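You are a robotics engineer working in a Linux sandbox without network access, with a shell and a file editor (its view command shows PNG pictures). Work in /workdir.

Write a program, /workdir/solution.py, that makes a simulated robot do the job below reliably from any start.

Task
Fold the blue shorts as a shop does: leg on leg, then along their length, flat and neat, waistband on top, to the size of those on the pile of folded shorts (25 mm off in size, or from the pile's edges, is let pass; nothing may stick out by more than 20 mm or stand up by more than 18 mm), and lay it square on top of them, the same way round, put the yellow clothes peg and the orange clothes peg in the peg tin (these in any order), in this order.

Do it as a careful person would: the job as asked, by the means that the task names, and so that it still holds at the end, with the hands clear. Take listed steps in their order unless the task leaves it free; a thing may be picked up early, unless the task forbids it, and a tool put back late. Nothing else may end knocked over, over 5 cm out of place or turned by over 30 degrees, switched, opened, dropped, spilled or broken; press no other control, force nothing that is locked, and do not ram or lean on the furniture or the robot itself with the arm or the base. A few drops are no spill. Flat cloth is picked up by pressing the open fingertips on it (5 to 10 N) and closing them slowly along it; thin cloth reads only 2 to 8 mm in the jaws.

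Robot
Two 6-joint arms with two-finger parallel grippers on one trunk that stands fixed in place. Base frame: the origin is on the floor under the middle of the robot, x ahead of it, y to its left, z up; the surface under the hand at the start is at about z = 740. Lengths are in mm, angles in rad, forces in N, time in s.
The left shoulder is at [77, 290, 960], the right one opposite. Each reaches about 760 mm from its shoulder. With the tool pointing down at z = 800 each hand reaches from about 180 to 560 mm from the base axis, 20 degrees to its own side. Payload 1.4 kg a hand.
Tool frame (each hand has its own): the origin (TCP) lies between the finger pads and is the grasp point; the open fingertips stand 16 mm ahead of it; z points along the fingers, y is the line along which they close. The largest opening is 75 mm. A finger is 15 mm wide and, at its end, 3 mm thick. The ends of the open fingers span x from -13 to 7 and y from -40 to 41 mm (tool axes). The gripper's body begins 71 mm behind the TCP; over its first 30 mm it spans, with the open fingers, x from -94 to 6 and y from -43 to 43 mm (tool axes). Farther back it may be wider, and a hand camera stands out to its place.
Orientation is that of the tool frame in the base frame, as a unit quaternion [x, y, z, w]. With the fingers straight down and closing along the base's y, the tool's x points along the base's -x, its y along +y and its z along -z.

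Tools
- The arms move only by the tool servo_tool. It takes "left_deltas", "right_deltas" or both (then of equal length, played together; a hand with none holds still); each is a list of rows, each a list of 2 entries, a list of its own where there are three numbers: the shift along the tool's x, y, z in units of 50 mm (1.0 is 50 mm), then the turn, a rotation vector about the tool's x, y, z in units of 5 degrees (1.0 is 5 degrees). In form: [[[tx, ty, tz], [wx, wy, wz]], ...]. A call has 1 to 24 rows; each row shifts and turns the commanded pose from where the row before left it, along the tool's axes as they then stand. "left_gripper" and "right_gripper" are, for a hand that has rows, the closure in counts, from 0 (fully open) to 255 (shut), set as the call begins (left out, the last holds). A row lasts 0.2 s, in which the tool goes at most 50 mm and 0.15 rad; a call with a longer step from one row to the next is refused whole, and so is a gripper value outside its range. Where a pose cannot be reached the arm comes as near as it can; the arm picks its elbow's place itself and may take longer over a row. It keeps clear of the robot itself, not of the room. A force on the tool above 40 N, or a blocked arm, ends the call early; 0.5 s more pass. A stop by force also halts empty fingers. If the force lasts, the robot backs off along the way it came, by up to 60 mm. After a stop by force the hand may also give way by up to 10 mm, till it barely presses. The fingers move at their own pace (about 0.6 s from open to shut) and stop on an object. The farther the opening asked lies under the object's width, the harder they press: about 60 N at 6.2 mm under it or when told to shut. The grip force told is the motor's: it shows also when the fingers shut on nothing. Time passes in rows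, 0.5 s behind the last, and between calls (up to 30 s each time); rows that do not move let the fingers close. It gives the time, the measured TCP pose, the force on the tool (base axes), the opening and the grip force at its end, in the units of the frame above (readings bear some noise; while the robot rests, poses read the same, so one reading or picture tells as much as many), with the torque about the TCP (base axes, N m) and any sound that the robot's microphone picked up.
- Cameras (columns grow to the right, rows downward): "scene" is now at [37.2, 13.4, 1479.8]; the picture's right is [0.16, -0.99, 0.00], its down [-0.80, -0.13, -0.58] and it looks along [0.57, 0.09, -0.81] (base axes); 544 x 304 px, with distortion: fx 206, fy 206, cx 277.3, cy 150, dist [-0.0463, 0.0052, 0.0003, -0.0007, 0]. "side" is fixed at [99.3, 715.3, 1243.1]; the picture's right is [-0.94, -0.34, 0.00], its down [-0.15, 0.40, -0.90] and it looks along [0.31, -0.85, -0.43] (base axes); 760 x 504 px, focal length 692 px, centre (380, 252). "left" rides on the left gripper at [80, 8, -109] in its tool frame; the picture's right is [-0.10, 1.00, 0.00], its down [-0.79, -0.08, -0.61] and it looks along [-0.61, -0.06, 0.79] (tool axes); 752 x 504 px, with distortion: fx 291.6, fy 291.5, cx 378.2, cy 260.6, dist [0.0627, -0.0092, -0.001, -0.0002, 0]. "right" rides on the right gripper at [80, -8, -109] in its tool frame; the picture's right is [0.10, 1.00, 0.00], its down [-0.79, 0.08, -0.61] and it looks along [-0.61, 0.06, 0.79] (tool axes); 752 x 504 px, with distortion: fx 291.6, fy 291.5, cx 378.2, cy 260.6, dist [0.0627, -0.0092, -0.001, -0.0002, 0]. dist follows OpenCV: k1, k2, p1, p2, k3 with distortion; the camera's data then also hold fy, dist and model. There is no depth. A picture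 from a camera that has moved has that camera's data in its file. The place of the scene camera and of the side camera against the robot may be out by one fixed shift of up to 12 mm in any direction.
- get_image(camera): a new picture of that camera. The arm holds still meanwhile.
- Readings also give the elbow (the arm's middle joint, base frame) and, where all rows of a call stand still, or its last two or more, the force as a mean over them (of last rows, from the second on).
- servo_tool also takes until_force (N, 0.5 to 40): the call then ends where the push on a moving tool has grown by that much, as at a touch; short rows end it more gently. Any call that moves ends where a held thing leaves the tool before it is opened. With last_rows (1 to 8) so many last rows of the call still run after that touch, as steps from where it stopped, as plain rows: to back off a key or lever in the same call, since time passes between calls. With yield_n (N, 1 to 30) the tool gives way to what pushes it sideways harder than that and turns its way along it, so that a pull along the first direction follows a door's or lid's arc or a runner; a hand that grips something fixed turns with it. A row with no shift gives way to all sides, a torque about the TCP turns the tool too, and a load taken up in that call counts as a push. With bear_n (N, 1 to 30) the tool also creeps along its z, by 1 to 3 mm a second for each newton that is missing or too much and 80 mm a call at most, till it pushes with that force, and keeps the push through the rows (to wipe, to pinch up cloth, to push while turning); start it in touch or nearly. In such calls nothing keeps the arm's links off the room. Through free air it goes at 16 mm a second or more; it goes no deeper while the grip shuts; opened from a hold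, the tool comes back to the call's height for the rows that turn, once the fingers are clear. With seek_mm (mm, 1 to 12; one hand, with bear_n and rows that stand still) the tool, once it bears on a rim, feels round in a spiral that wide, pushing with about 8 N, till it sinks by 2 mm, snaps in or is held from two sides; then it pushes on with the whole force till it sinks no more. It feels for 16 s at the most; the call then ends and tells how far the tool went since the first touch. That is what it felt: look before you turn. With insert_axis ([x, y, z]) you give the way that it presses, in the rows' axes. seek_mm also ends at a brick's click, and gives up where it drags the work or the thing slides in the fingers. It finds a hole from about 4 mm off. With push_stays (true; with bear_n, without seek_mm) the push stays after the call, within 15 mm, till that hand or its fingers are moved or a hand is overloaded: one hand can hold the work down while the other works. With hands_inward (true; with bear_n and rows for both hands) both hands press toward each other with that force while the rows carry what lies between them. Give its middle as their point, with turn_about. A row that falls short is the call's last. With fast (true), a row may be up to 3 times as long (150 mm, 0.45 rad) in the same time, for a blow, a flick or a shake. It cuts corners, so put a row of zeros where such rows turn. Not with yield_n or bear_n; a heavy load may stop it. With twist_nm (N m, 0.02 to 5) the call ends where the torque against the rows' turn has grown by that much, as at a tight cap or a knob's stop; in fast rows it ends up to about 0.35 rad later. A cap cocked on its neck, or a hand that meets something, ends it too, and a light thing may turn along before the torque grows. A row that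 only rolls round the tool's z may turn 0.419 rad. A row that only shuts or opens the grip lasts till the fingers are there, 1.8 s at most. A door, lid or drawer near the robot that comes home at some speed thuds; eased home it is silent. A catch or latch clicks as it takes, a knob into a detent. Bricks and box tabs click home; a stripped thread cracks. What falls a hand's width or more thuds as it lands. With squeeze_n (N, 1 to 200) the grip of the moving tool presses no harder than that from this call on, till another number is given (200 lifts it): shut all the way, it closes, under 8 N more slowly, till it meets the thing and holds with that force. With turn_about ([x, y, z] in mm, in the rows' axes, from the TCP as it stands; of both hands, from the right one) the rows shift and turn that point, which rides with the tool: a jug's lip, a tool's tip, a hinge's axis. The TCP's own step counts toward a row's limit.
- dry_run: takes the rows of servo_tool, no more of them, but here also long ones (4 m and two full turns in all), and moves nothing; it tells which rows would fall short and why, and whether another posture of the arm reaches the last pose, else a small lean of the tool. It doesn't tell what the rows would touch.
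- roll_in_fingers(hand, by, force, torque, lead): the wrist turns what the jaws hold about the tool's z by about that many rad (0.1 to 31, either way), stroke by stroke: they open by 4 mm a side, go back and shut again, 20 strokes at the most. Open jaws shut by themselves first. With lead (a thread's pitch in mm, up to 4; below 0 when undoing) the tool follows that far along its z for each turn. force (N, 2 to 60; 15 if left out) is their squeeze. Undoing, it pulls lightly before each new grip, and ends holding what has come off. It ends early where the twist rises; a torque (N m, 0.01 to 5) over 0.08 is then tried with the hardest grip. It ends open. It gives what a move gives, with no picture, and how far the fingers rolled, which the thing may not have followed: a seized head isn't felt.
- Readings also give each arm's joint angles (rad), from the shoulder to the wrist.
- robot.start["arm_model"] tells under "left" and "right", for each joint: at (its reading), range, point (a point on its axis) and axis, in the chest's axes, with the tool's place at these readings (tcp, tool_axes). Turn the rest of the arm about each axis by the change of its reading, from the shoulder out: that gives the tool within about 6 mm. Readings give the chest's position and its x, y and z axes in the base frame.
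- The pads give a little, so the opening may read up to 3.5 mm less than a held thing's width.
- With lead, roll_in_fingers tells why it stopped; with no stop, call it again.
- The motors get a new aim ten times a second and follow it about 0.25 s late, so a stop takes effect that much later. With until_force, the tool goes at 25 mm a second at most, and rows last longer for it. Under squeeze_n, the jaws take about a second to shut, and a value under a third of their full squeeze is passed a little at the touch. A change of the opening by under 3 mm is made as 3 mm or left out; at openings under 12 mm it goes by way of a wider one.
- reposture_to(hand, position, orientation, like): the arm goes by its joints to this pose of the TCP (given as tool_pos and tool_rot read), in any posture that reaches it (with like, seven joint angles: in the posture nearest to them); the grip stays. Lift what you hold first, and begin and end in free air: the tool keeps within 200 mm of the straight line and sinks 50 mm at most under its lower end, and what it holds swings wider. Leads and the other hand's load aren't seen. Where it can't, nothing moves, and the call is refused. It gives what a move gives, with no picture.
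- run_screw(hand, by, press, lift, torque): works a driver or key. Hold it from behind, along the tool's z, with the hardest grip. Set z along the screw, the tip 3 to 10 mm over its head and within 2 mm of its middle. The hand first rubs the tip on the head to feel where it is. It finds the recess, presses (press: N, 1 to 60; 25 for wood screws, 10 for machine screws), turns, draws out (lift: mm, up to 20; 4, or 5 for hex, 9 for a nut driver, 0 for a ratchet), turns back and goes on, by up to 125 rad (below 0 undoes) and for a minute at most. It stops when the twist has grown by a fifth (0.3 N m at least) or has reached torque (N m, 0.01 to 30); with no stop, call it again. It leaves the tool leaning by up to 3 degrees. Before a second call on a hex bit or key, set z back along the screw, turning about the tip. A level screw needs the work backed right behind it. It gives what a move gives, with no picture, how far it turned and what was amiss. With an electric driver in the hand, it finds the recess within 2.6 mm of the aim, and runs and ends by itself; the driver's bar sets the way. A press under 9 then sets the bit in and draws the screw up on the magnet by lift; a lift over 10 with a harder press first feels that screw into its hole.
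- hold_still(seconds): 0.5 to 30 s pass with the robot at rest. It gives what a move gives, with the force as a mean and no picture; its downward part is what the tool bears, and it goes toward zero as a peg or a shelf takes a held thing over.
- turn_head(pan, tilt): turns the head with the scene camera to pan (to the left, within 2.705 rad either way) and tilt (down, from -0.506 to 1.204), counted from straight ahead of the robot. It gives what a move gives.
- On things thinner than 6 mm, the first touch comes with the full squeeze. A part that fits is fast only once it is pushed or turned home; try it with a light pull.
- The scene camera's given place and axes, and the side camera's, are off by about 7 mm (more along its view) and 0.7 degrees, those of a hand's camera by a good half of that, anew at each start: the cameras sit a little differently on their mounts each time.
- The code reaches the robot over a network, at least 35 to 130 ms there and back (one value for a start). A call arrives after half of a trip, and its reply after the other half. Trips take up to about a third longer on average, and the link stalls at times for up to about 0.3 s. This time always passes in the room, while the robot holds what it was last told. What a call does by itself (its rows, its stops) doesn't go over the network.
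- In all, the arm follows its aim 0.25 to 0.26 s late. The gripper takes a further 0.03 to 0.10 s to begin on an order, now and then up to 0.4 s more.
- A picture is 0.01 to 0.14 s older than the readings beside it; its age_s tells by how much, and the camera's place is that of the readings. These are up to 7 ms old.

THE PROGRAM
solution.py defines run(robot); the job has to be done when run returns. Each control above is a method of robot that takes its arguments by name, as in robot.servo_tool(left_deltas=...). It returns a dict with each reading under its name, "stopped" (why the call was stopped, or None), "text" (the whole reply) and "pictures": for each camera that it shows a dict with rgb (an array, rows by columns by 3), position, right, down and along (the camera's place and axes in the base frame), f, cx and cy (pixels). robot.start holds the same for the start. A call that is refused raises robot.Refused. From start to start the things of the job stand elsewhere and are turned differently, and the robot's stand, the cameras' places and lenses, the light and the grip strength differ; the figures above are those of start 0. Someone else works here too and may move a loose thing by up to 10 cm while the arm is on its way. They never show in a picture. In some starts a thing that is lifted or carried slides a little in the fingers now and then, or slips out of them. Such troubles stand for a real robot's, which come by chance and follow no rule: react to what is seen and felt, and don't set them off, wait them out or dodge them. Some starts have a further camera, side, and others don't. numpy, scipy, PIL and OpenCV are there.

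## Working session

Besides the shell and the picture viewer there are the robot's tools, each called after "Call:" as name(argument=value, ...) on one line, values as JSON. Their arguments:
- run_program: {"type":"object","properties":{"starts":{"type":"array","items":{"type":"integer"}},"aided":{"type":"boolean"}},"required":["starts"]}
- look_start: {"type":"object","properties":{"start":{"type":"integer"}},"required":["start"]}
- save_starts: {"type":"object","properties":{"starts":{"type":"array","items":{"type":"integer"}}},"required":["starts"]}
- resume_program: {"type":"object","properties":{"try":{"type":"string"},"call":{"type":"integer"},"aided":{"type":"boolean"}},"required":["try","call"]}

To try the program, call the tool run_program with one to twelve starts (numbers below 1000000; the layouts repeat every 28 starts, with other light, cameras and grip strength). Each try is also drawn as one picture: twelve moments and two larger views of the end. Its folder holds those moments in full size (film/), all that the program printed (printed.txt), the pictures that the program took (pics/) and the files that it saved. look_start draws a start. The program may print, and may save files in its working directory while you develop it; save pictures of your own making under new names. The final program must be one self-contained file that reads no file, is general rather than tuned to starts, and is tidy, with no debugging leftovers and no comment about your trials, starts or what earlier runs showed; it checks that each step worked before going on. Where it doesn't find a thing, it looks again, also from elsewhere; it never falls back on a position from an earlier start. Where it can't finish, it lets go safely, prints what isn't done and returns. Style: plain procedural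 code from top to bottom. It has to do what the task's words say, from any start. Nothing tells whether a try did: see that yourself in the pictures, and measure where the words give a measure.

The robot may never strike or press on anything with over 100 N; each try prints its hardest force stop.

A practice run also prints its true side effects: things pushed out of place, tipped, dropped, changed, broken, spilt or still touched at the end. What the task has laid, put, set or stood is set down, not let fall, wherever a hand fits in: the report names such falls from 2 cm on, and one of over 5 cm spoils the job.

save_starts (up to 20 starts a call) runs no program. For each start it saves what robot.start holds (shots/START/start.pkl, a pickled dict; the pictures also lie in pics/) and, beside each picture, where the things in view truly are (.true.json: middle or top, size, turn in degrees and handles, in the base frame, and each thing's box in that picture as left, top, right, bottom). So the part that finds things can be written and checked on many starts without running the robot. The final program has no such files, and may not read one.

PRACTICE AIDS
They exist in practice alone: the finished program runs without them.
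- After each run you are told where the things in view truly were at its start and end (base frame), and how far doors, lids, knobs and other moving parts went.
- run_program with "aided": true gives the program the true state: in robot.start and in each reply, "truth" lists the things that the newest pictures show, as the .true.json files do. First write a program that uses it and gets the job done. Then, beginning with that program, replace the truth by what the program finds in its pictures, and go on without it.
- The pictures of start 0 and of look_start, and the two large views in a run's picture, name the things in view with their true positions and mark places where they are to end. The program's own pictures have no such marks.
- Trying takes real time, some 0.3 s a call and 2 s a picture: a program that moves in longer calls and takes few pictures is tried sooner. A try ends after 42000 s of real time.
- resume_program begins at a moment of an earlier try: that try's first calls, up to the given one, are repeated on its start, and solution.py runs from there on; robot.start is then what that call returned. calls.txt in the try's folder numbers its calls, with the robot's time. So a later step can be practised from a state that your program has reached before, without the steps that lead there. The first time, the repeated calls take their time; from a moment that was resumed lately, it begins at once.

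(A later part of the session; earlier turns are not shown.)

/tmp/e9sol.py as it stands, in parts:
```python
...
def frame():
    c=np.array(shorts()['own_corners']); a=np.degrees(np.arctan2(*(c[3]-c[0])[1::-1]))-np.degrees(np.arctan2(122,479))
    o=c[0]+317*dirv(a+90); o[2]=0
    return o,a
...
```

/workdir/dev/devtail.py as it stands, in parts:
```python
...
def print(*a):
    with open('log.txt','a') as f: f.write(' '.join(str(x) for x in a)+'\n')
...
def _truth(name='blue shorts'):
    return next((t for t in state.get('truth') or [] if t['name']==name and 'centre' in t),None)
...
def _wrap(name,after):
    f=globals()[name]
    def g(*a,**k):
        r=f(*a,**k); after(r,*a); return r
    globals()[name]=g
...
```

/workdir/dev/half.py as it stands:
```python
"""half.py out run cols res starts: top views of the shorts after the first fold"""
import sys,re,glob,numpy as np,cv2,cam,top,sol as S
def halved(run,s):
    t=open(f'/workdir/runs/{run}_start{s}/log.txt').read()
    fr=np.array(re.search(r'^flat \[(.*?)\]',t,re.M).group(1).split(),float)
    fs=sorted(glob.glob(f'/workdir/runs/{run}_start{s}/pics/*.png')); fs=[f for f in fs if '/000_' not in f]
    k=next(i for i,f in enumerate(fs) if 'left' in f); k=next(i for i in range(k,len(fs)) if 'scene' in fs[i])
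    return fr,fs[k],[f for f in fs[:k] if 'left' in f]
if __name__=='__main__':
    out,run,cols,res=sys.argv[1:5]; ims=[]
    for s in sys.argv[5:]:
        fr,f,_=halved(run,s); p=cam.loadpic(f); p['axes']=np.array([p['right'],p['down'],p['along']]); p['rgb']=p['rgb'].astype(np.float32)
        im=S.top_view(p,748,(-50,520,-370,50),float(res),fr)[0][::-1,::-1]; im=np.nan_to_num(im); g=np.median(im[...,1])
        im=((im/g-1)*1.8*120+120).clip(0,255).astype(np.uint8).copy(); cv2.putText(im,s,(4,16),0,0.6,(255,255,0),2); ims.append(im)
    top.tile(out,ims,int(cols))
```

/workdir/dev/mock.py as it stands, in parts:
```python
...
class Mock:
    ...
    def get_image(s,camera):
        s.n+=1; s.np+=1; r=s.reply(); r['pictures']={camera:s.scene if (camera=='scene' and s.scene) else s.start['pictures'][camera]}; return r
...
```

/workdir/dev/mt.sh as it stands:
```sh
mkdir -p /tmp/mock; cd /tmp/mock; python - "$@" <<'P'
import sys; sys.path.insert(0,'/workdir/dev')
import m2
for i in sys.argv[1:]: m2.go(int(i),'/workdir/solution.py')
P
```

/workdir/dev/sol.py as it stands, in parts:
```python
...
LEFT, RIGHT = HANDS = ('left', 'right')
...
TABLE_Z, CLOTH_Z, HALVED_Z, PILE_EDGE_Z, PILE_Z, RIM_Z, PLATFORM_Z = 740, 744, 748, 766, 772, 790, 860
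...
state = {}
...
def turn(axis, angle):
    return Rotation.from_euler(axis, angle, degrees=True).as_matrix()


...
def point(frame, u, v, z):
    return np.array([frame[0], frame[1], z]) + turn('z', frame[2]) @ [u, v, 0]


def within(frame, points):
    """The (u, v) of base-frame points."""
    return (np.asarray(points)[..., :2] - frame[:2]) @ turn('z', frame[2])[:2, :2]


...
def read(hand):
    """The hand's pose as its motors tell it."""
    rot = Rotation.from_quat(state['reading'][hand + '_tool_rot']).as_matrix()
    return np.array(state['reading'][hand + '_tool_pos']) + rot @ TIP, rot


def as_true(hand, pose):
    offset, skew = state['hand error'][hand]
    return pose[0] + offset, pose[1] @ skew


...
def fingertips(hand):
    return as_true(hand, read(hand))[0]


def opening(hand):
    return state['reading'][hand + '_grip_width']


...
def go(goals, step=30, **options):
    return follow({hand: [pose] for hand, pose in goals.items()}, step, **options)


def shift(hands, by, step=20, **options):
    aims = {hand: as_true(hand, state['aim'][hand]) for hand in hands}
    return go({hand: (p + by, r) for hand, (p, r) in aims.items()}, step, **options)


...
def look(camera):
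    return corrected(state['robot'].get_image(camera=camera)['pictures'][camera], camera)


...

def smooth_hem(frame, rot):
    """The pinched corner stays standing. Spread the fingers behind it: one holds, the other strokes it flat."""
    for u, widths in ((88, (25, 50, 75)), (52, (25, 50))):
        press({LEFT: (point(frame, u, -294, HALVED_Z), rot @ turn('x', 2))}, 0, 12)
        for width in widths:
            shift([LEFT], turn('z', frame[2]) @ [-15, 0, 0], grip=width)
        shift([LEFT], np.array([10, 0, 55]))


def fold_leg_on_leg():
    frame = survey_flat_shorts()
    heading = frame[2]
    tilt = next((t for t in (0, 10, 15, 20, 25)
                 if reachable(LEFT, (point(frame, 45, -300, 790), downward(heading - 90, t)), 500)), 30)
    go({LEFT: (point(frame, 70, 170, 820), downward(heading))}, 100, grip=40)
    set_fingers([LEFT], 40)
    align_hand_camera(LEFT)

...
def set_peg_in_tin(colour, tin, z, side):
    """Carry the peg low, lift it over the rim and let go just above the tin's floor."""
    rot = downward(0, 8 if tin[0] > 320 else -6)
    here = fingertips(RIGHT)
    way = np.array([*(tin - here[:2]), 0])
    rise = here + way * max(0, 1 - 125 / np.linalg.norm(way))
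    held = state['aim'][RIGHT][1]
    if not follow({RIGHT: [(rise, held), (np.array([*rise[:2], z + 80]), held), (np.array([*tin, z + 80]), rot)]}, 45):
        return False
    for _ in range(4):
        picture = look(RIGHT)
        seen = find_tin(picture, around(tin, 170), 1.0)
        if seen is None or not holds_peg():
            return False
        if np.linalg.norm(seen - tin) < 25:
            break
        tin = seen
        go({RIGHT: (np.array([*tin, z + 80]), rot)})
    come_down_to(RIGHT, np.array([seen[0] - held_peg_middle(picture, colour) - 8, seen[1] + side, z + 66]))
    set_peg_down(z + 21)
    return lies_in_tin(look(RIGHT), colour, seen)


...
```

Call:
run_program(starts=[392,394,395,397,398,400,401,402,403,404,407,415], aided=true)

```text
start 392: the program ran to its end; ended at 119 s after 105 calls; force stops 0; side effects: none; picture: runs/020_start392/film.png
truly, at the start (base frame, mm): blue shorts middle [503.0, 260.0, 743.0], its own corners (two of the hem, then the upper outer ends) [[265.0, -57.0, 746.0], [265.0, 577.0, 746.0], [745.0, 458.0, 747.0], [744.0, 65.0, 750.0]], the middle of its top edge [745.0, 260.0, 743.0], 100% lying open; yellow clothes peg middle [325.0, -98.0, 748.0], turned -11.0 degrees; peg tin top [324.0, -249.0, 744.0], turned -90.0 degrees; orange clothes peg middle [333.0, -160.0, 748.0], turned 8.0 degrees; peg tin middle [324.0, -249.0, 765.0], turned -90.0 degrees; folded red shorts middle [547.0, -245.0, 764.0], turned -89.0 degrees; folded beige shorts middle [540.0, -239.0, 748.0], turned -91.0 degrees; red stopper middle [393.0, -445.0, 785.0], turned -90.0 degrees; green stopper middle [445.0, -445.0, 785.0], turned -90.0 degrees; mustard lid middle [506.0, -445.0, 774.0], turned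 -90.0 degrees; cruet post middle [565.0, -445.0, 806.0], turned -90.0 degrees; mustard pot middle [385.0, -555.0, 762.0], turned -90.0 degrees
truly, at the end (base frame, mm): blue shorts middle [476.0, 112.0, 745.0], its own corners (two of the hem, then the upper outer ends) [[233.0, -55.0, 742.0], [260.0, -47.0, 772.0], [708.0, 51.0, 757.0], [717.0, 46.0, 748.0]], the middle of its top edge [719.0, 235.0, 755.0], 51% lying open; yellow clothes peg middle [329.0, -265.0, 752.0], turned -5.0 degrees; peg tin top [325.0, -254.0, 744.0], turned -91.0 degrees; orange clothes peg middle [323.0, -240.0, 753.0], turned 3.0 degrees; red stopper middle [393.0, -445.0, 785.0], turned -90.0 degrees; mustard pot middle [385.0, -555.0, 762.0], turned -90.0 degrees; blue liner middle [385.0, -635.0, 767.0], turned -90.0 degrees; green stopper middle [445.0, -445.0, 785.0], turned -90.0 degrees; mustard lid middle [506.0, -445.0, 774.0], turned -90.0 degrees; peg tin middle [325.0, -254.0, 765.0], turned -91.0 degrees; gallery plate middle [525.0, -582.0, 748.0], turned -90.0 degrees; cruet post middle [565.0, -445.0, 806.0], turned -90.0 degrees

start 394: the program ran to its end; ended at 111 s after 100 calls; force stops 0; side effects: none; picture: runs/020_start394/film.png
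truly, at the start (base frame, mm): blue shorts middle [503.0, 310.0, 743.0], its own corners (two of the hem, then the upper outer ends) [[265.0, -7.0, 746.0], [265.0, 627.0, 746.0], [745.0, 508.0, 747.0], [744.0, 115.0, 750.0]], the middle of its top edge [745.0, 310.0, 743.0], 100% lying open; yellow clothes peg middle [286.0, -30.0, 748.0], turned -8.0 degrees; peg tin top [351.0, -243.0, 744.0], turned -67.0 degrees; orange clothes peg middle [262.0, -114.0, 748.0], turned -134.0 degrees; peg tin middle [351.0, -243.0, 765.0], turned -67.0 degrees; red stopper middle [393.0, -395.0, 785.0], turned -90.0 degrees; folded red shorts middle [589.0, -171.0, 764.0], turned -85.0 degrees; folded beige shorts middle [583.0, -166.0, 748.0], turned -88.0 degrees; green stopper middle [445.0, -395.0, 785.0], turned -90.0 degrees; mustard lid middle [506.0, -395.0, 774.0], turned -90.0 degrees; cruet post middle [565.0, -395.0, 806.0], turned -90.0 degrees
truly, at the end (base frame, mm): blue shorts middle [448.0, 151.0, 745.0], its own corners (two of the hem, then the upper outer ends) [[194.0, 7.0, 730.0], [190.0, 15.0, 760.0], [671.0, 61.0, 757.0], [684.0, 63.0, 748.0]], the middle of its top edge [703.0, 246.0, 758.0], 52% lying open; yellow clothes peg middle [355.0, -253.0, 752.0], turned 21.0 degrees; peg tin top [349.0, -242.0, 744.0], turned -67.0 degrees; orange clothes peg middle [346.0, -230.0, 752.0], turned -164.0 degrees; blue liner middle [385.0, -585.0, 767.0], turned -90.0 degrees; mustard pot middle [385.0, -505.0, 762.0], turned -90.0 degrees; red stopper middle [393.0, -395.0, 785.0], turned -90.0 degrees; green stopper middle [445.0, -395.0, 785.0], turned -90.0 degrees; mustard lid middle [506.0, -395.0, 774.0], turned -90.0 degrees; peg tin middle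 [349.0, -242.0, 765.0], turned -67.0 degrees; gallery plate middle [525.0, -532.0, 748.0], turned -90.0 degrees; cruet post middle [565.0, -395.0, 806.0], turned -90.0 degrees; cruet base middle [500.0, -740.0, 768.0], turned -90.0 degrees

start 395: the program ran to its end; ended at 124 s after 115 calls; force stops 0; side effects: none; picture: runs/020_start395/film.png
truly, at the start (base frame, mm): blue shorts middle [503.0, 210.0, 743.0], its own corners (two of the hem, then the upper outer ends) [[265.0, -107.0, 746.0], [265.0, 527.0, 746.0], [745.0, 408.0, 747.0], [744.0, 15.0, 750.0]], the middle of its top edge [745.0, 210.0, 743.0], 100% lying open; yellow clothes peg middle [245.0, -189.0, 748.0], turned 70.0 degrees; peg tin top [403.0, -329.0, 744.0], turned -86.0 degrees; orange clothes peg middle [386.0, -197.0, 748.0], turned 7.0 degrees; peg tin middle [403.0, -329.0, 765.0], turned -86.0 degrees; red stopper middle [393.0, -495.0, 785.0], turned -90.0 degrees; green stopper middle [445.0, -495.0, 785.0], turned -90.0 degrees; folded red shorts middle [640.0, -256.0, 764.0], turned -87.0 degrees; folded beige shorts middle [633.0, -250.0, 748.0], turned -90.0 degrees; mustard lid middle [506.0, -495.0, 774.0], turned -90.0 degrees
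truly, at the end (base frame, mm): blue shorts middle [493.0, 65.0, 746.0], its own corners (two of the hem, then the upper outer ends) [[277.0, -117.0, 742.0], [255.0, -88.0, 764.0], [724.0, 13.0, 758.0], [739.0, 15.0, 748.0]], the middle of its top edge [728.0, 201.0, 757.0], 50% lying open; yellow clothes peg middle [406.0, -342.0, 752.0], turned 0.0 degrees; peg tin top [404.0, -329.0, 744.0], turned -86.0 degrees; orange clothes peg middle [408.0, -319.0, 753.0], turned 3.0 degrees; red stopper middle [393.0, -495.0, 785.0], turned -90.0 degrees; green stopper middle [445.0, -495.0, 785.0], turned -90.0 degrees; mustard pot middle [385.0, -605.0, 762.0], turned -90.0 degrees; blue liner middle [385.0, -685.0, 767.0], turned -90.0 degrees; peg tin middle [404.0, -329.0, 765.0], turned -86.0 degrees; mustard lid middle [506.0, -495.0, 774.0], turned -90.0 degrees; cruet post middle [565.0, -495.0, 806.0], turned -90.0 degrees; gallery plate middle [525.0, -632.0, 748.0], turned -90.0 degrees

start 397: the program ran to its end; ended at 109 s after 100 calls; force stops 0; side effects: none; picture: runs/020_start397/film.png
truly, at the start (base frame, mm): blue shorts middle [503.0, 260.0, 743.0], its own corners (two of the hem, then the upper outer ends) [[265.0, -57.0, 746.0], [265.0, 577.0, 746.0], [745.0, 458.0, 747.0], [744.0, 65.0, 750.0]], the middle of its top edge [745.0, 260.0, 743.0], 100% lying open; yellow clothes peg middle [318.0, -84.0, 748.0], turned 16.0 degrees; peg tin top [367.0, -267.0, 744.0], turned -98.0 degrees; orange clothes peg middle [300.0, -142.0, 748.0], turned 10.0 degrees; peg tin middle [367.0, -267.0, 765.0], turned -98.0 degrees; red stopper middle [393.0, -445.0, 785.0], turned -90.0 degrees; green stopper middle [445.0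, -445.0, 785.0], turned -90.0 degrees; folded red shorts middle [618.0, -214.0, 764.0], turned -84.0 degrees; folded beige shorts middle [612.0, -209.0, 748.0], turned -87.0 degrees; mustard lid middle [506.0, -445.0, 774.0], turned -90.0 degrees; cruet post middle [565.0, -445.0, 806.0], turned -90.0 degrees
truly, at the end (base frame, mm): blue shorts middle [497.0, 121.0, 745.0], its own corners (two of the hem, then the upper outer ends) [[265.0, -58.0, 742.0], [261.0, -53.0, 753.0], [734.0, 72.0, 757.0], [742.0, 69.0, 748.0]], the middle of its top edge [733.0, 258.0, 755.0], 50% lying open; yellow clothes peg middle [366.0, -278.0, 752.0], turned 12.0 degrees; peg tin top [367.0, -267.0, 744.0], turned -98.0 degrees; orange clothes peg middle [366.0, -256.0, 753.0], turned 10.0 degrees; red stopper middle [393.0, -445.0, 785.0], turned -90.0 degrees; mustard pot middle [385.0, -555.0, 762.0], turned -90.0 degrees; blue liner middle [385.0, -635.0, 767.0], turned -90.0 degrees; green stopper middle [445.0, -445.0, 785.0], turned -90.0 degrees; mustard lid middle [506.0, -445.0, 774.0], turned -90.0 degrees; peg tin middle [367.0, -267.0, 765.0], turned -98.0 degrees; cruet post middle [565.0, -445.0, 806.0], turned -90.0 degrees; gallery plate middle [525.0, -582.0, 748.0], turned -90.0 degrees

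start 398: the program ran to its end; ended at 111 s after 105 calls; force stops 0; side effects: none; picture: runs/020_start398/film.png
truly, at the start (base frame, mm): blue shorts middle [553.0, 210.0, 743.0], its own corners (two of the hem, then the upper outer ends) [[315.0, -107.0, 746.0], [315.0, 527.0, 746.0], [795.0, 408.0, 747.0], [794.0, 15.0, 750.0]], the middle of its top edge [795.0, 210.0, 743.0], 100% lying open; yellow clothes peg middle [296.0, -163.0, 748.0], turned 95.0 degrees; peg tin top [358.0, -329.0, 744.0], turned -77.0 degrees; orange clothes peg middle [389.0, -164.0, 748.0], turned 31.0 degrees; peg tin middle [358.0, -329.0, 765.0], turned -77.0 degrees; red stopper middle [443.0, -495.0, 785.0], turned -90.0 degrees; folded red shorts middle [622.0, -274.0, 764.0], turned -87.0 degrees; folded beige shorts middle [615.0, -268.0, 748.0], turned -90.0 degrees; green stopper middle [495.0, -495.0, 785.0], turned -90.0 degrees; mustard lid middle [556.0, -495.0, 774.0], turned -90.0 degrees; cruet post middle [615.0, -495.0, 806.0], turned -90.0 degrees; mustard pot middle [435.0, -605.0, 762.0], turned -90.0 degrees
truly, at the end (base frame, mm): blue shorts middle [497.0, 54.0, 747.0], its own corners (two of the hem, then the upper outer ends) [[245.0, -100.0, 737.0], [259.0, -59.0, 774.0], [712.0, -21.0, 753.0], [735.0, -33.0, 749.0]], the middle of its top edge [747.0, 155.0, 759.0], 52% lying open; yellow clothes peg middle [361.0, -342.0, 752.0], turned 176.0 degrees; peg tin top [358.0, -329.0, 744.0], turned -77.0 degrees; orange clothes peg middle [359.0, -322.0, 752.0], turned -3.0 degrees; red stopper middle [443.0, -495.0, 785.0], turned -90.0 degrees; mustard pot middle [435.0, -605.0, 762.0], turned -90.0 degrees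; peg tin middle [358.0, -329.0, 765.0], turned -77.0 degrees; green stopper middle [495.0, -495.0, 785.0], turned -90.0 degrees; blue liner middle [435.0, -685.0, 767.0], turned -90.0 degrees; mustard lid middle [556.0, -495.0, 774.0], turned -90.0 degrees

start 400: the program ran to its end; ended at 119 s after 111 calls; force stops 0; side effects: none; picture: runs/020_start400/film.png
truly, at the start (base frame, mm): blue shorts middle [403.0, 210.0, 743.0], its own corners (two of the hem, then the upper outer ends) [[165.0, -107.0, 746.0], [165.0, 527.0, 746.0], [645.0, 408.0, 747.0], [644.0, 15.0, 750.0]], the middle of its top edge [645.0, 210.0, 743.0], 100% lying open; yellow clothes peg middle [211.0, -161.0, 748.0], turned 6.0 degrees; peg tin top [229.0, -360.0, 744.0], turned -89.0 degrees; orange clothes peg middle [258.0, -270.0, 748.0], turned 8.0 degrees; peg tin middle [229.0, -360.0, 765.0], turned -89.0 degrees; folded red shorts middle [482.0, -279.0, 764.0], turned -91.0 degrees; folded beige shorts middle [476.0, -274.0, 748.0], turned -94.0 degrees; red stopper middle [293.0, -495.0, 785.0], turned -90.0 degrees; green stopper middle [345.0, -495.0, 785.0], turned -90.0 degrees; mustard lid middle [406.0, -495.0, 774.0], turned -90.0 degrees; cruet post middle [465.0, -495.0, 806.0], turned -90.0 degrees; mustard pot middle [285.0, -605.0, 762.0], turned -90.0 degrees
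truly, at the end (base frame, mm): blue shorts middle [479.0, 68.0, 745.0], its own corners (two of the hem, then the upper outer ends) [[226.0, -91.0, 743.0], [256.0, -101.0, 756.0], [722.0, 14.0, 753.0], [713.0, -7.0, 748.0]], the middle of its top edge [724.0, 187.0, 746.0], 52% lying open; yellow clothes peg middle [229.0, -368.0, 752.0], turned 2.0 degrees; peg tin top [229.0, -360.0, 744.0], turned -89.0 degrees; orange clothes peg middle [226.0, -343.0, 753.0], turned 3.0 degrees; red stopper middle [293.0, -495.0, 785.0], turned -90.0 degrees; green stopper middle [345.0, -495.0, 785.0], turned -90.0 degrees; mustard pot middle [285.0, -605.0, 762.0], turned -90.0 degrees; mustard lid middle [406.0, -495.0, 774.0], turned -90.0 degrees; blue liner middle [285.0, -685.0, 767.0], turned -90.0 degrees; peg tin middle [229.0, -360.0, 765.0], turned -89.0 degrees; cruet post middle [465.0, -495.0, 806.0], turned -90.0 degrees; gallery plate middle [425.0, -632.0, 748.0], turned -90.0 degrees; folded red shorts middle [482.0, -279.0, 764.0], turned -91.0 degrees; cruet base middle [400.0, -840.0, 768.0], turned -90.0 degrees

start 401: the program ran to its end; ended at 111 s after 106 calls; force stops 0; side effects: none; picture: runs/020_start401/film.png
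truly, at the start (base frame, mm): blue shorts middle [453.0, 210.0, 743.0], its own corners (two of the hem, then the upper outer ends) [[215.0, -107.0, 746.0], [215.0, 527.0, 746.0], [695.0, 408.0, 747.0], [694.0, 15.0, 750.0]], the middle of its top edge [695.0, 210.0, 743.0], 100% lying open; yellow clothes peg middle [256.0, -135.0, 748.0], turned -13.0 degrees; peg tin top [344.0, -357.0, 744.0], turned -104.0 degrees; orange clothes peg middle [363.0, -168.0, 748.0], turned 34.0 degrees; peg tin middle [344.0, -357.0, 765.0], turned -104.0 degrees; folded red shorts middle [614.0, -248.0, 764.0], turned -88.0 degrees; folded beige shorts middle [607.0, -243.0, 748.0], turned -90.0 degrees; red stopper middle [343.0, -495.0, 785.0], turned -90.0 degrees; green stopper middle [395.0, -495.0, 785.0], turned -90.0 degrees; mustard lid middle [456.0, -495.0, 774.0], turned -90.0 degrees; cruet post middle [515.0, -495.0, 806.0], turned -90.0 degrees
truly, at the end (base frame, mm): blue shorts middle [430.0, 64.0, 745.0], its own corners (two of the hem, then the upper outer ends) [[178.0, -101.0, 743.0], [206.0, -97.0, 758.0], [670.0, 8.0, 753.0], [665.0, -13.0, 748.0]], the middle of its top edge [676.0, 181.0, 746.0], 52% lying open; yellow clothes peg middle [346.0, -368.0, 752.0], turned 12.0 degrees; peg tin top [344.0, -357.0, 744.0], turned -104.0 degrees; orange clothes peg middle [343.0, -339.0, 753.0], turned 11.0 degrees; red stopper middle [343.0, -495.0, 785.0], turned -90.0 degrees; mustard pot middle [335.0, -605.0, 762.0], turned -90.0 degrees; green stopper middle [395.0, -495.0, 785.0], turned -90.0 degrees; blue liner middle [335.0, -685.0, 767.0], turned -90.0 degrees; mustard lid middle [456.0, -495.0, 774.0], turned -90.0 degrees; peg tin middle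 [344.0, -357.0, 765.0], turned -104.0 degrees; cruet post middle [515.0, -495.0, 806.0], turned -90.0 degrees; gallery plate middle [475.0, -632.0, 748.0], turned -90.0 degrees

start 402: the program ran to its end; ended at 96 s after 95 calls; force stops 0; side effects: none; picture: runs/020_start402/film.png
truly, at the start (base frame, mm): blue shorts middle [553.0, 160.0, 743.0], its own corners (two of the hem, then the upper outer ends) [[315.0, -157.0, 746.0], [315.0, 477.0, 746.0], [795.0, 358.0, 747.0], [794.0, -35.0, 750.0]], the middle of its top edge [795.0, 160.0, 743.0], 100% lying open; yellow clothes peg middle [377.0, -183.0, 748.0], turned 7.0 degrees; peg tin top [443.0, -288.0, 744.0], turned -108.0 degrees; orange clothes peg middle [320.0, -256.0, 748.0], turned 3.0 degrees; peg tin middle [443.0, -288.0, 765.0], turned -108.0 degrees; red stopper middle [443.0, -545.0, 785.0], turned -90.0 degrees; folded red shorts middle [683.0, -305.0, 764.0], turned -87.0 degrees; folded beige shorts middle [677.0, -300.0, 748.0], turned -89.0 degrees; green stopper middle [495.0, -545.0, 785.0], turned -90.0 degrees; mustard lid middle [556.0, -545.0, 774.0], turned -90.0 degrees
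truly, at the end (base frame, mm): blue shorts middle [492.0, -8.0, 745.0], its own corners (two of the hem, then the upper outer ends) [[246.0, -175.0, 737.0], [271.0, -159.0, 774.0], [723.0, -70.0, 754.0], [730.0, -86.0, 748.0]], the middle of its top edge [739.0, 107.0, 748.0], 53% lying open; yellow clothes peg middle [444.0, -296.0, 752.0], turned -3.0 degrees; peg tin top [442.0, -288.0, 744.0], turned -108.0 degrees; orange clothes peg middle [436.0, -275.0, 753.0], turned 5.0 degrees; red stopper middle [443.0, -545.0, 785.0], turned -90.0 degrees; mustard pot middle [435.0, -655.0, 762.0], turned -90.0 degrees; green stopper middle [495.0, -545.0, 785.0], turned -90.0 degrees; blue liner middle [435.0, -735.0, 767.0], turned -90.0 degrees; mustard lid middle [556.0, -545.0, 774.0], turned -90.0 degrees; peg tin middle [442.0, -288.0, 765.0], turned -108.0 degrees

start 403: the program ran to its end; ended at 105 s after 101 calls; force stops 0; side effects: none; picture: runs/020_start403/film.png
truly, at the start (base frame, mm): blue shorts middle [553.0, 160.0, 743.0], its own corners (two of the hem, then the upper outer ends) [[315.0, -157.0, 746.0], [315.0, 477.0, 746.0], [795.0, 358.0, 747.0], [794.0, -35.0, 750.0]], the middle of its top edge [795.0, 160.0, 743.0], 100% lying open; yellow clothes peg middle [382.0, -192.0, 748.0], turned -15.0 degrees; peg tin top [405.0, -388.0, 744.0], turned -102.0 degrees; orange clothes peg middle [402.0, -269.0, 748.0], turned 25.0 degrees; peg tin middle [405.0, -388.0, 765.0], turned -102.0 degrees; red stopper middle [443.0, -545.0, 785.0], turned -90.0 degrees; green stopper middle [495.0, -545.0, 785.0], turned -90.0 degrees; folded red shorts middle [659.0, -338.0, 764.0], turned -93.0 degrees; folded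 beige shorts middle [653.0, -332.0, 748.0], turned -95.0 degrees; mustard lid middle [556.0, -545.0, 774.0], turned -90.0 degrees
truly, at the end (base frame, mm): blue shorts middle [526.0, 7.0, 745.0], its own corners (two of the hem, then the upper outer ends) [[311.0, -201.0, 744.0], [311.0, -173.0, 759.0], [764.0, -10.0, 754.0], [775.0, -28.0, 749.0]], the middle of its top edge [748.0, 165.0, 747.0], 52% lying open; yellow clothes peg middle [408.0, -399.0, 752.0], turned 4.0 degrees; peg tin top [405.0, -388.0, 744.0], turned -102.0 degrees; orange clothes peg middle [405.0, -381.0, 753.0], turned 8.0 degrees; red stopper middle [443.0, -545.0, 785.0], turned -90.0 degrees; peg tin middle [405.0, -388.0, 765.0], turned -102.0 degrees; green stopper middle [495.0, -545.0, 785.0], turned -90.0 degrees; mustard pot middle [435.0, -655.0, 762.0], turned -90.0 degrees; blue liner middle [435.0, -735.0, 767.0], turned -90.0 degrees; mustard lid middle [556.0, -545.0, 774.0], turned -90.0 degrees; cruet post middle [615.0, -545.0, 806.0], turned -90.0 degrees

start 404: the program ran to its end; ended at 108 s after 99 calls; force stops 0; side effects: none; picture: runs/020_start404/film.png
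truly, at the start (base frame, mm): blue shorts middle [553.0, 210.0, 743.0], its own corners (two of the hem, then the upper outer ends) [[315.0, -107.0, 746.0], [315.0, 527.0, 746.0], [795.0, 408.0, 747.0], [794.0, 15.0, 750.0]], the middle of its top edge [795.0, 210.0, 743.0], 100% lying open; yellow clothes peg middle [371.0, -149.0, 748.0], turned 10.0 degrees; peg tin top [377.0, -335.0, 744.0], turned -98.0 degrees; orange clothes peg middle [354.0, -221.0, 748.0], turned -1.0 degrees; peg tin middle [377.0, -335.0, 765.0], turned -98.0 degrees; folded red shorts middle [598.0, -293.0, 764.0], turned -87.0 degrees; folded beige shorts middle [592.0, -288.0, 748.0], turned -90.0 degrees; red stopper middle [443.0, -495.0, 785.0], turned -90.0 degrees; green stopper middle [495.0, -495.0, 785.0], turned -90.0 degrees
truly, at the end (base frame, mm): blue shorts middle [486.0, 42.0, 745.0], its own corners (two of the hem, then the upper outer ends) [[247.0, -109.0, 722.0], [226.0, -94.0, 744.0], [704.0, -48.0, 748.0], [729.0, -32.0, 748.0]], the middle of its top edge [735.0, 136.0, 766.0], 51% lying open; yellow clothes peg middle [379.0, -347.0, 752.0], turned 1.0 degrees; peg tin top [377.0, -335.0, 744.0], turned -98.0 degrees; orange clothes peg middle [377.0, -322.0, 753.0], turned 7.0 degrees; red stopper middle [443.0, -495.0, 785.0], turned -90.0 degrees; mustard pot middle [435.0, -605.0, 762.0], turned -90.0 degrees; peg tin middle [377.0, -335.0, 765.0], turned -98.0 degrees; green stopper middle [495.0, -495.0, 785.0], turned -90.0 degrees; blue liner middle [435.0, -685.0, 767.0], turned -90.0 degrees; mustard lid middle [556.0, -495.0, 774.0], turned -90.0 degrees

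start 407: the program ran to its end; ended at 99 s after 94 calls; force stops 0; side effects: none; picture: runs/020_start407/film.png
truly, at the start (base frame, mm): blue shorts middle [453.0, 210.0, 743.0], its own corners (two of the hem, then the upper outer ends) [[215.0, -107.0, 746.0], [215.0, 527.0, 746.0], [695.0, 408.0, 747.0], [694.0, 15.0, 750.0]], the middle of its top edge [695.0, 210.0, 743.0], 100% lying open; yellow clothes peg middle [283.0, -146.0, 748.0], turned 12.0 degrees; peg tin top [262.0, -349.0, 744.0], turned -106.0 degrees; orange clothes peg middle [248.0, -207.0, 748.0], turned -1.0 degrees; peg tin middle [262.0, -349.0, 765.0], turned -106.0 degrees; folded red shorts middle [509.0, -272.0, 764.0], turned -90.0 degrees; folded beige shorts middle [503.0, -266.0, 748.0], turned -93.0 degrees; red stopper middle [343.0, -495.0, 785.0], turned -90.0 degrees; green stopper middle [395.0, -495.0, 785.0], turned -90.0 degrees; mustard lid middle [456.0, -495.0, 774.0], turned -90.0 degrees; cruet post middle [515.0, -495.0, 806.0], turned -90.0 degrees; mustard pot middle [335.0, -605.0, 762.0], turned -90.0 degrees
truly, at the end (base frame, mm): blue shorts middle [445.0, 72.0, 745.0], its own corners (two of the hem, then the upper outer ends) [[211.0, -108.0, 742.0], [207.0, -98.0, 754.0], [682.0, 23.0, 757.0], [690.0, 18.0, 748.0]], the middle of its top edge [682.0, 208.0, 753.0], 51% lying open; yellow clothes peg middle [267.0, -359.0, 752.0], turned 3.0 degrees; peg tin top [262.0, -349.0, 744.0], turned -106.0 degrees; orange clothes peg middle [258.0, -330.0, 753.0], turned 11.0 degrees; red stopper middle [343.0, -495.0, 785.0], turned -90.0 degrees; green stopper middle [395.0, -495.0, 785.0], turned -90.0 degrees;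 mustard pot middle [335.0, -605.0, 762.0], turned -90.0 degrees; peg tin middle [262.0, -349.0, 765.0], turned -106.0 degrees; blue liner middle [335.0, -685.0, 767.0], turned -90.0 degrees; mustard lid middle [456.0, -495.0, 774.0], turned -90.0 degrees; cruet post middle [515.0, -495.0, 806.0], turned -90.0 degrees; gallery plate middle [475.0, -632.0, 748.0], turned -90.0 degrees

start 415: the program ran to its end; ended at 113 s after 105 calls; force stops 0; side effects: none; picture: runs/020_start415/film.png
truly, at the start (base frame, mm): blue shorts middle [453.0, 260.0, 743.0], its own corners (two of the hem, then the upper outer ends) [[215.0, -57.0, 746.0], [215.0, 577.0, 746.0], [695.0, 458.0, 747.0], [694.0, 65.0, 750.0]], the middle of its top edge [695.0, 260.0, 743.0], 100% lying open; yellow clothes peg middle [313.0, -75.0, 748.0], turned -7.0 degrees; peg tin top [247.0, -277.0, 744.0], turned -85.0 degrees; orange clothes peg middle [245.0, -159.0, 748.0], turned -74.0 degrees; peg tin middle [247.0, -277.0, 765.0], turned -85.0 degrees; folded red shorts middle [519.0, -234.0, 764.0], turned -87.0 degrees; folded beige shorts middle [513.0, -229.0, 748.0], turned -90.0 degrees; red stopper middle [343.0, -445.0, 785.0], turned -90.0 degrees; green stopper middle [395.0, -445.0, 785.0], turned -90.0 degrees; mustard lid middle [456.0, -445.0, 774.0], turned -90.0 degrees; cruet post middle [515.0, -445.0, 806.0], turned -90.0 degrees; mustard pot middle [335.0, -555.0, 762.0], turned -90.0 degrees
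truly, at the end (base frame, mm): blue shorts middle [437.0, 118.0, 745.0], its own corners (two of the hem, then the upper outer ends) [[198.0, -57.0, 742.0], [215.0, -38.0, 754.0], [674.0, 72.0, 754.0], [677.0, 55.0, 748.0]], the middle of its top edge [676.0, 249.0, 747.0], 52% lying open; yellow clothes peg middle [246.0, -286.0, 752.0], turned -8.0 degrees; peg tin top [247.0, -277.0, 744.0], turned -85.0 degrees; orange clothes peg middle [245.0, -258.0, 753.0], turned 5.0 degrees; red stopper middle [343.0, -445.0, 785.0], turned -90.0 degrees; mustard pot middle [335.0, -555.0, 762.0], turned -90.0 degrees; blue liner middle [335.0, -635.0, 767.0], turned -90.0 degrees; green stopper middle [395.0, -445.0, 785.0], turned -90.0 degrees; mustard lid middle [456.0, -445.0, 774.0], turned -90.0 degrees; peg tin middle [247.0, -277.0, 765.0], turned -85.0 degrees; cruet post middle [515.0, -445.0, 806.0], turned -90.0 degrees; gallery plate middle [475.0, -582.0, 748.0], turned -90.0 degrees; cruet base middle [450.0, -790.0, 768.0], turned -90.0 degrees
```

```bash
cd /workdir/dev; SS="392 394 395 397 398 400 401 402 403 404 407 415"; for s in $SS; do f=../runs/020_start$s/log.txt; echo "== $s $(grep EAR $f) w: $(grep -E '^pinch' $f | grep -oE 'w=[0-9.]+' | tr -d 'w=' | tr '\n' ' ')"; sed -n '/^EAR/,/^Done/p' $f | grep -E "ear top|flat top|^press|^spread" | sed 's/, /,/g; s/  */ /g; s/ t=[0-9]* | l//; s/ w=.*//; s/top [0-9.]* //' | sed -E 's/,\[[-0-9,]+\],\[[-0-9,]+\],\[[-0-9,]+\]\]$/]/' | tr '\n' ' '; echo; done; for s in $SS; do grep -E " down peg" ../runs/020_start$s/log.txt | sed 's/  */ /g; s/down peg-tin//; s/ tin .*//; s/\.//g'| tr '\n' ';'; echo; done
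```

```text
== 392 EAR roll 1 w: 3.5 4.2 7.7 
 ear [[-1,-326,743],[36,-319,772]] press [363 -38 749] d=[ 3 -1 13] Fz=2 spread [331 -36 742] d=[16 2 6] Fz=4  flat [[-27,-317,743],[2,-309,772]] press [326 -37 749] d=[ 4 -1 13] Fz=3 spread [307 -35 742] d=[15 1 6] Fz=4  flat [[-32,-315,742],[-5,-307,772]] 
== 394 EAR roll 1 w: 3.5 7.0 
 ear [[2,-323,742],[10,-315,771]] press [359 19 749] d=[ 4 -1 13] Fz=2 spread [331 19 747] d=[21 -1 11] Fz=5  flat [[-50,-308,742],[-44,-301,769]] press [323 20 748] d=[ 5 -1 12] Fz=2 spread [308 19 747] d=[21 -2 11] Fz=5  flat [[-71,-301,729],[-76,-293,759]] 
== 395 EAR roll 4 w: 2.2 3.3 4.4 
 ear [[-3,-326,742],[35,-311,749]] press [356 -68 744] d=[-7 8 8] Fz=0 spread [322 -70 746] d=[ 5 6 10] Fz=4  flat [[7,-328,743],[-14,-279,776]] press [326 -77 748] d=[-8 1 12] Fz=3 spread [308 -74 745] d=[5 3 9] Fz=5  flat [[12,-327,742],[-10,-296,765]] 
== 397 EAR roll 4 w: 3.8 7.4 
 ear [[1,-323,742],[25,-319,772]] press [337 -14 750] d=[ 6 2 14] Fz=2 spread [309 -15 748] d=[22 0 12] Fz=5  flat [[0,-320,742],[-3,-315,755]] press [301 -15 749] d=[ 4 -1 13] Fz=3 spread [285 -15 748] d=[19 -2 12] Fz=6  flat [[0,-318,742],[-4,-313,753]] 
== 398 EAR roll 1 w: 2.4 2.2 2.4 
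 ear [[2,-325,742],[69,-294,791]] press [420 -82 753] d=[ 6 3 17] Fz=3 spread [384 -85 741] d=[15 1 5] Fz=3  flat [[-59,-314,741],[-41,-277,775]] press [384 -85 752] d=[ 5 -1 16] Fz=2 spread [366 -84 741] d=[17 0 5] Fz=3  flat [[-70,-310,737],[-55,-269,775]] 
== 400 EAR roll 1 w: 4.1 4.3 9.6 
 ear [[-10,-324,742],[24,-332,756]] press [358 -72 751] d=[ 4 0 15] Fz=1 spread [329 -69 749] d=[19 3 13] Fz=6  flat [[-34,-316,743],[-4,-324,756]] press [324 -74 753] d=[ 8 -1 17] Fz=2 spread [308 -73 749] d=[22 -1 13] Fz=6  flat [[-48,-308,743],[-18,-318,756]] 
== 401 EAR roll 4 w: 7.0 
 ear [[0,-320,743],[30,-315,759]] press [302 -77 749] d=[ 6 -3 13] Fz=2 spread [273 -75 746] d=[21 -1 10] Fz=4  flat [[-25,-313,743],[4,-309,758]] press [267 -75 749] d=[ 9 -2 13] Fz=2 spread [250 -77 746] d=[22 -3 10] Fz=4  flat [[-37,-311,743],[-9,-307,758]] 
== 402 EAR roll 1 w: 8.1 
 ear [[4,-341,742],[66,-312,766]] press [ 401 -145 755] d=[ 9 -4 19] Fz=2 spread [ 372 -151 752] d=[ 25 -10 16] Fz=4  flat [[-53,-333,742],[-23,-319,775]] press [ 363 -141 754] d=[ 5 -3 18] Fz=3 spread [ 356 -148 752] d=[ 27 -10 16] Fz=4  flat [[-71,-330,732],[-49,-316,774]] 
== 403 EAR roll 4 w: 3.0 3.6 7.3 
 ear [[-3,-357,742],[66,-326,767]] press [ 392 -138 765] d=[-14 -1 29] Fz=2 spread [ 357 -138 749] d=[-4 -1 13] Fz=0  flat [[7,-362,742],[8,-340,757]] press [ 364 -147 761] d=[-15 -3 25] Fz=0 spread [ 349 -142 748] d=[ 0 3 12] Fz=1  flat [[-5,-358,742],[-6,-331,758]] 
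== 404 EAR roll 1 w: 3.2 7.2 
 ear [[4,-336,742],[66,-318,761]] press [407 -73 751] d=[ 7 0 15] Fz=5 spread [382 -77 752] d=[26 -5 16] Fz=6  flat [[-49,-325,742],[-56,-309,769]] press [373 -75 751] d=[ 9 -1 15] Fz=4 spread [362 -80 752] d=[28 -6 16] Fz=7  flat [[-68,-319,722],[-89,-304,745]] 
== 407 EAR roll 4 w: 7.0 
 ear [[1,-323,742],[26,-316,773]] press [298 -75 751] d=[ 7 0 15] Fz=2 spread [268 -76 747] d=[23 -1 11] Fz=5  flat [[-3,-319,742],[-5,-310,757]] press [262 -76 749] d=[ 6 -2 13] Fz=3 spread [246 -77 748] d=[20 -3 12] Fz=4  flat [[-4,-318,742],[-8,-308,754]] 
== 415 EAR roll 4 w: 2.0 3.0 2.8 
 ear [[1,-322,743],[34,-311,767]] press [304 -29 749] d=[ 7 0 13] Fz=2 spread [271 -28 742] d=[18 2 6] Fz=4  flat [[-20,-316,742],[-2,-298,756]] press [265 -29 747] d=[ 3 -3 11] Fz=2 spread [243 -25 742] d=[10 1 6] Fz=4  flat [[-14,-315,742],[1,-296,753]] 
  [ 1 -10] z 7690 tip-tin [ -7 -11] tipz 763;  [1 7] z 7720 tip-tin [-5 6] tipz 765;
  [-6 -6] z 7790 tip-tin [-26 -7] tipz 767;  [-4 7] z 7760 tip-tin [-22 8] tipz 764;
  [ 5 -7] z 7660 tip-tin [ 4 -12] tipz 761;  [6 6] z 7720 tip-tin [13 5] tipz 767;
  [ 0 -4] z 7690 tip-tin [-7 -3] tipz 762;  [3 8] z 7740 tip-tin [-5 10] tipz 766;
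  [ 2 -14] z 7710 tip-tin [ -9 -16] tipz 762;  [3 6] z 7690 tip-tin [-4 4] tipz 764;
  [-2 -9] z 7690 tip-tin [-13 -7] tipz 764;  [-3 5] z 7700 tip-tin [-16 6] tipz 764;
  [ -3 -13] z 7730 tip-tin [-16 -10] tipz 764;  [5 4] z 7700 tip-tin [-16 5] tipz 763;
  [-3 -5] z 7660 tip-tin [-20 -5] tipz 761;  [-8 7] z 7770 tip-tin [-16 7] tipz 765;
  [ 1 -7] z 7700 tip-tin [ 4 -6] tipz 764;  [3 9] z 7720 tip-tin [-7 8] tipz 766;
  [ 3 -5] z 7690 tip-tin [-18 -3] tipz 764;  [0 7] z 7710 tip-tin [-14 9] tipz 765;
  [-2 -5] z 7690 tip-tin [-16 -8] tipz 762;  [5 6] z 7710 tip-tin [-11 4] tipz 764;
  [-2 -8] z 7700 tip-tin [-9 -7] tipz 765;  [-5 8] z 7690 tip-tin [-17 9] tipz 764;
```

```bash
cd /workdir/dev; python half.py h20 020 6 2.4 392 394 395 397 398 400 401 402 403 404 407 415
```

```text
(no output)
```

View /workdir/view/h20.png

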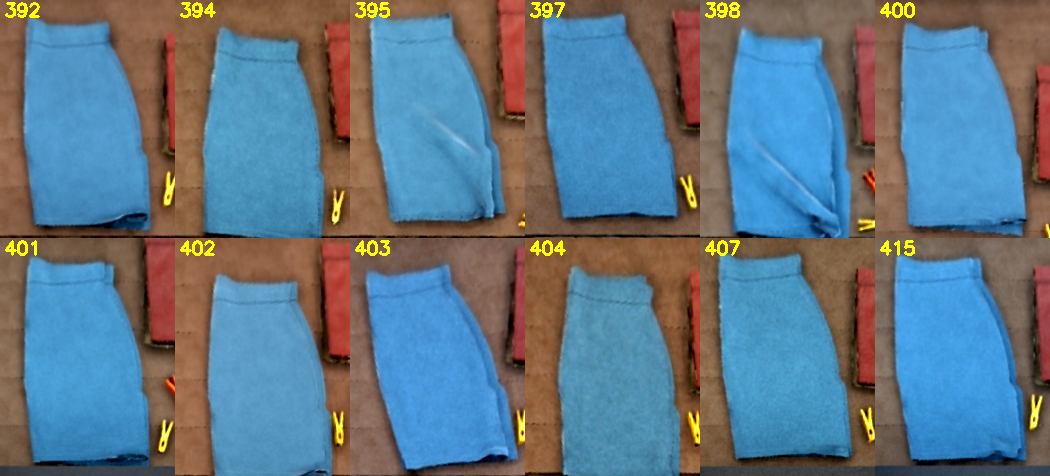

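```bash
cd /workdir/dev; grep -hE "^   (!!|\?\?)" ../runs/020_start40[234]/log.txt | cut -c1-150 | head -5
sed -i 's/set_peg_down(z + 21)/set_peg_down(z + 17)/' sol.py
python - <<'E'
s=open('sol.py').read()
i=s.index('def smooth_hem'); j=s.index('def fold_leg_on_leg')
s=s[:i]+'''def smooth_hem(frame, rot):
    """The pinched corner stays standing. Spread the fingers behind it: the lower holds, the other strokes."""
    for u in (90, 60):
        press({LEFT: (point(frame, u, -294, HALVED_Z), rot @ turn('x', 7))}, 18, 18)
        for width in (37, 56, 75):
            shift([LEFT], turn('z', frame[2]) @ [-10, 0, 0], grip=width)
        go({LEFT: (as_true(LEFT, state['aim'][LEFT])[0], rot @ turn('x', -4))})
        shift([LEFT], np.array([0, 0, 65]))


'''+s[j:]
open('sol.py','w').write(s)
E
cat > e16.py <<'E'


# ---- experiment
def snap(tag,cams=('left',)):
    for c in cams:
        r=state['robot'].get_image(camera=c); state['truth']=r.get('truth')
    t=_truth(); f=state['frame']; p=fingertips(LEFT)
    if t is None: return
    c=np.array(t['own_corners']); print('  #',tag,np.r_[within(f,p),p[2]].round().astype(int).tolist(),'w',opening(LEFT),np.c_[within(state['F'],c),c[:,2]].round().astype(int).tolist())
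def _F(r,*a):
    t=_truth(); state['F']=np.array([*np.array(t['own_corners'])[:2,:2].mean(0),0]); state['frame']=r
_wrap('survey_flat_shorts',_F)
_ph=pinch_hem
def pinch_hem(*a):
    global pinch
    p=pinch
    def q(h): snap('open'); p(h); snap('shut')
    pinch=q
    try: return _ph(*a)
    finally: pinch=p
_fo=follow
def follow(paths,*a,**k):
    if len(paths.get(LEFT,[]))==24:
        for i,j in ((0,18),(18,22),(22,24)): _fo({LEFT:paths[LEFT][i:j]},*a,**k); snap(f'arc{j}')
        return True
    return _fo(paths,*a,**k)
_sm=smooth_hem
def smooth_hem(*a):
    global press
    p=press
    def q(*b): snap('ear'); p(*b)
    press=q; _sm(*a); press=p; snap('flat')
def fold_onto_pile(): look('scene'); return True
def put_peg_away(*a): return True
E
cat sol.py devtail.py e16.py > ../solution.py; bash mt.sh 9 | cut -c1-200
```

```text
   !! ] [[28.08, 0.06], [3.11, 0.02]]
   !! ] [[24.75, 0.09], [2.47, 0.02]]
9 t 43 calls 50 pics 14 {'post': (264, 1, 'b'), 'stand': (279, 1, 'b')} []
```

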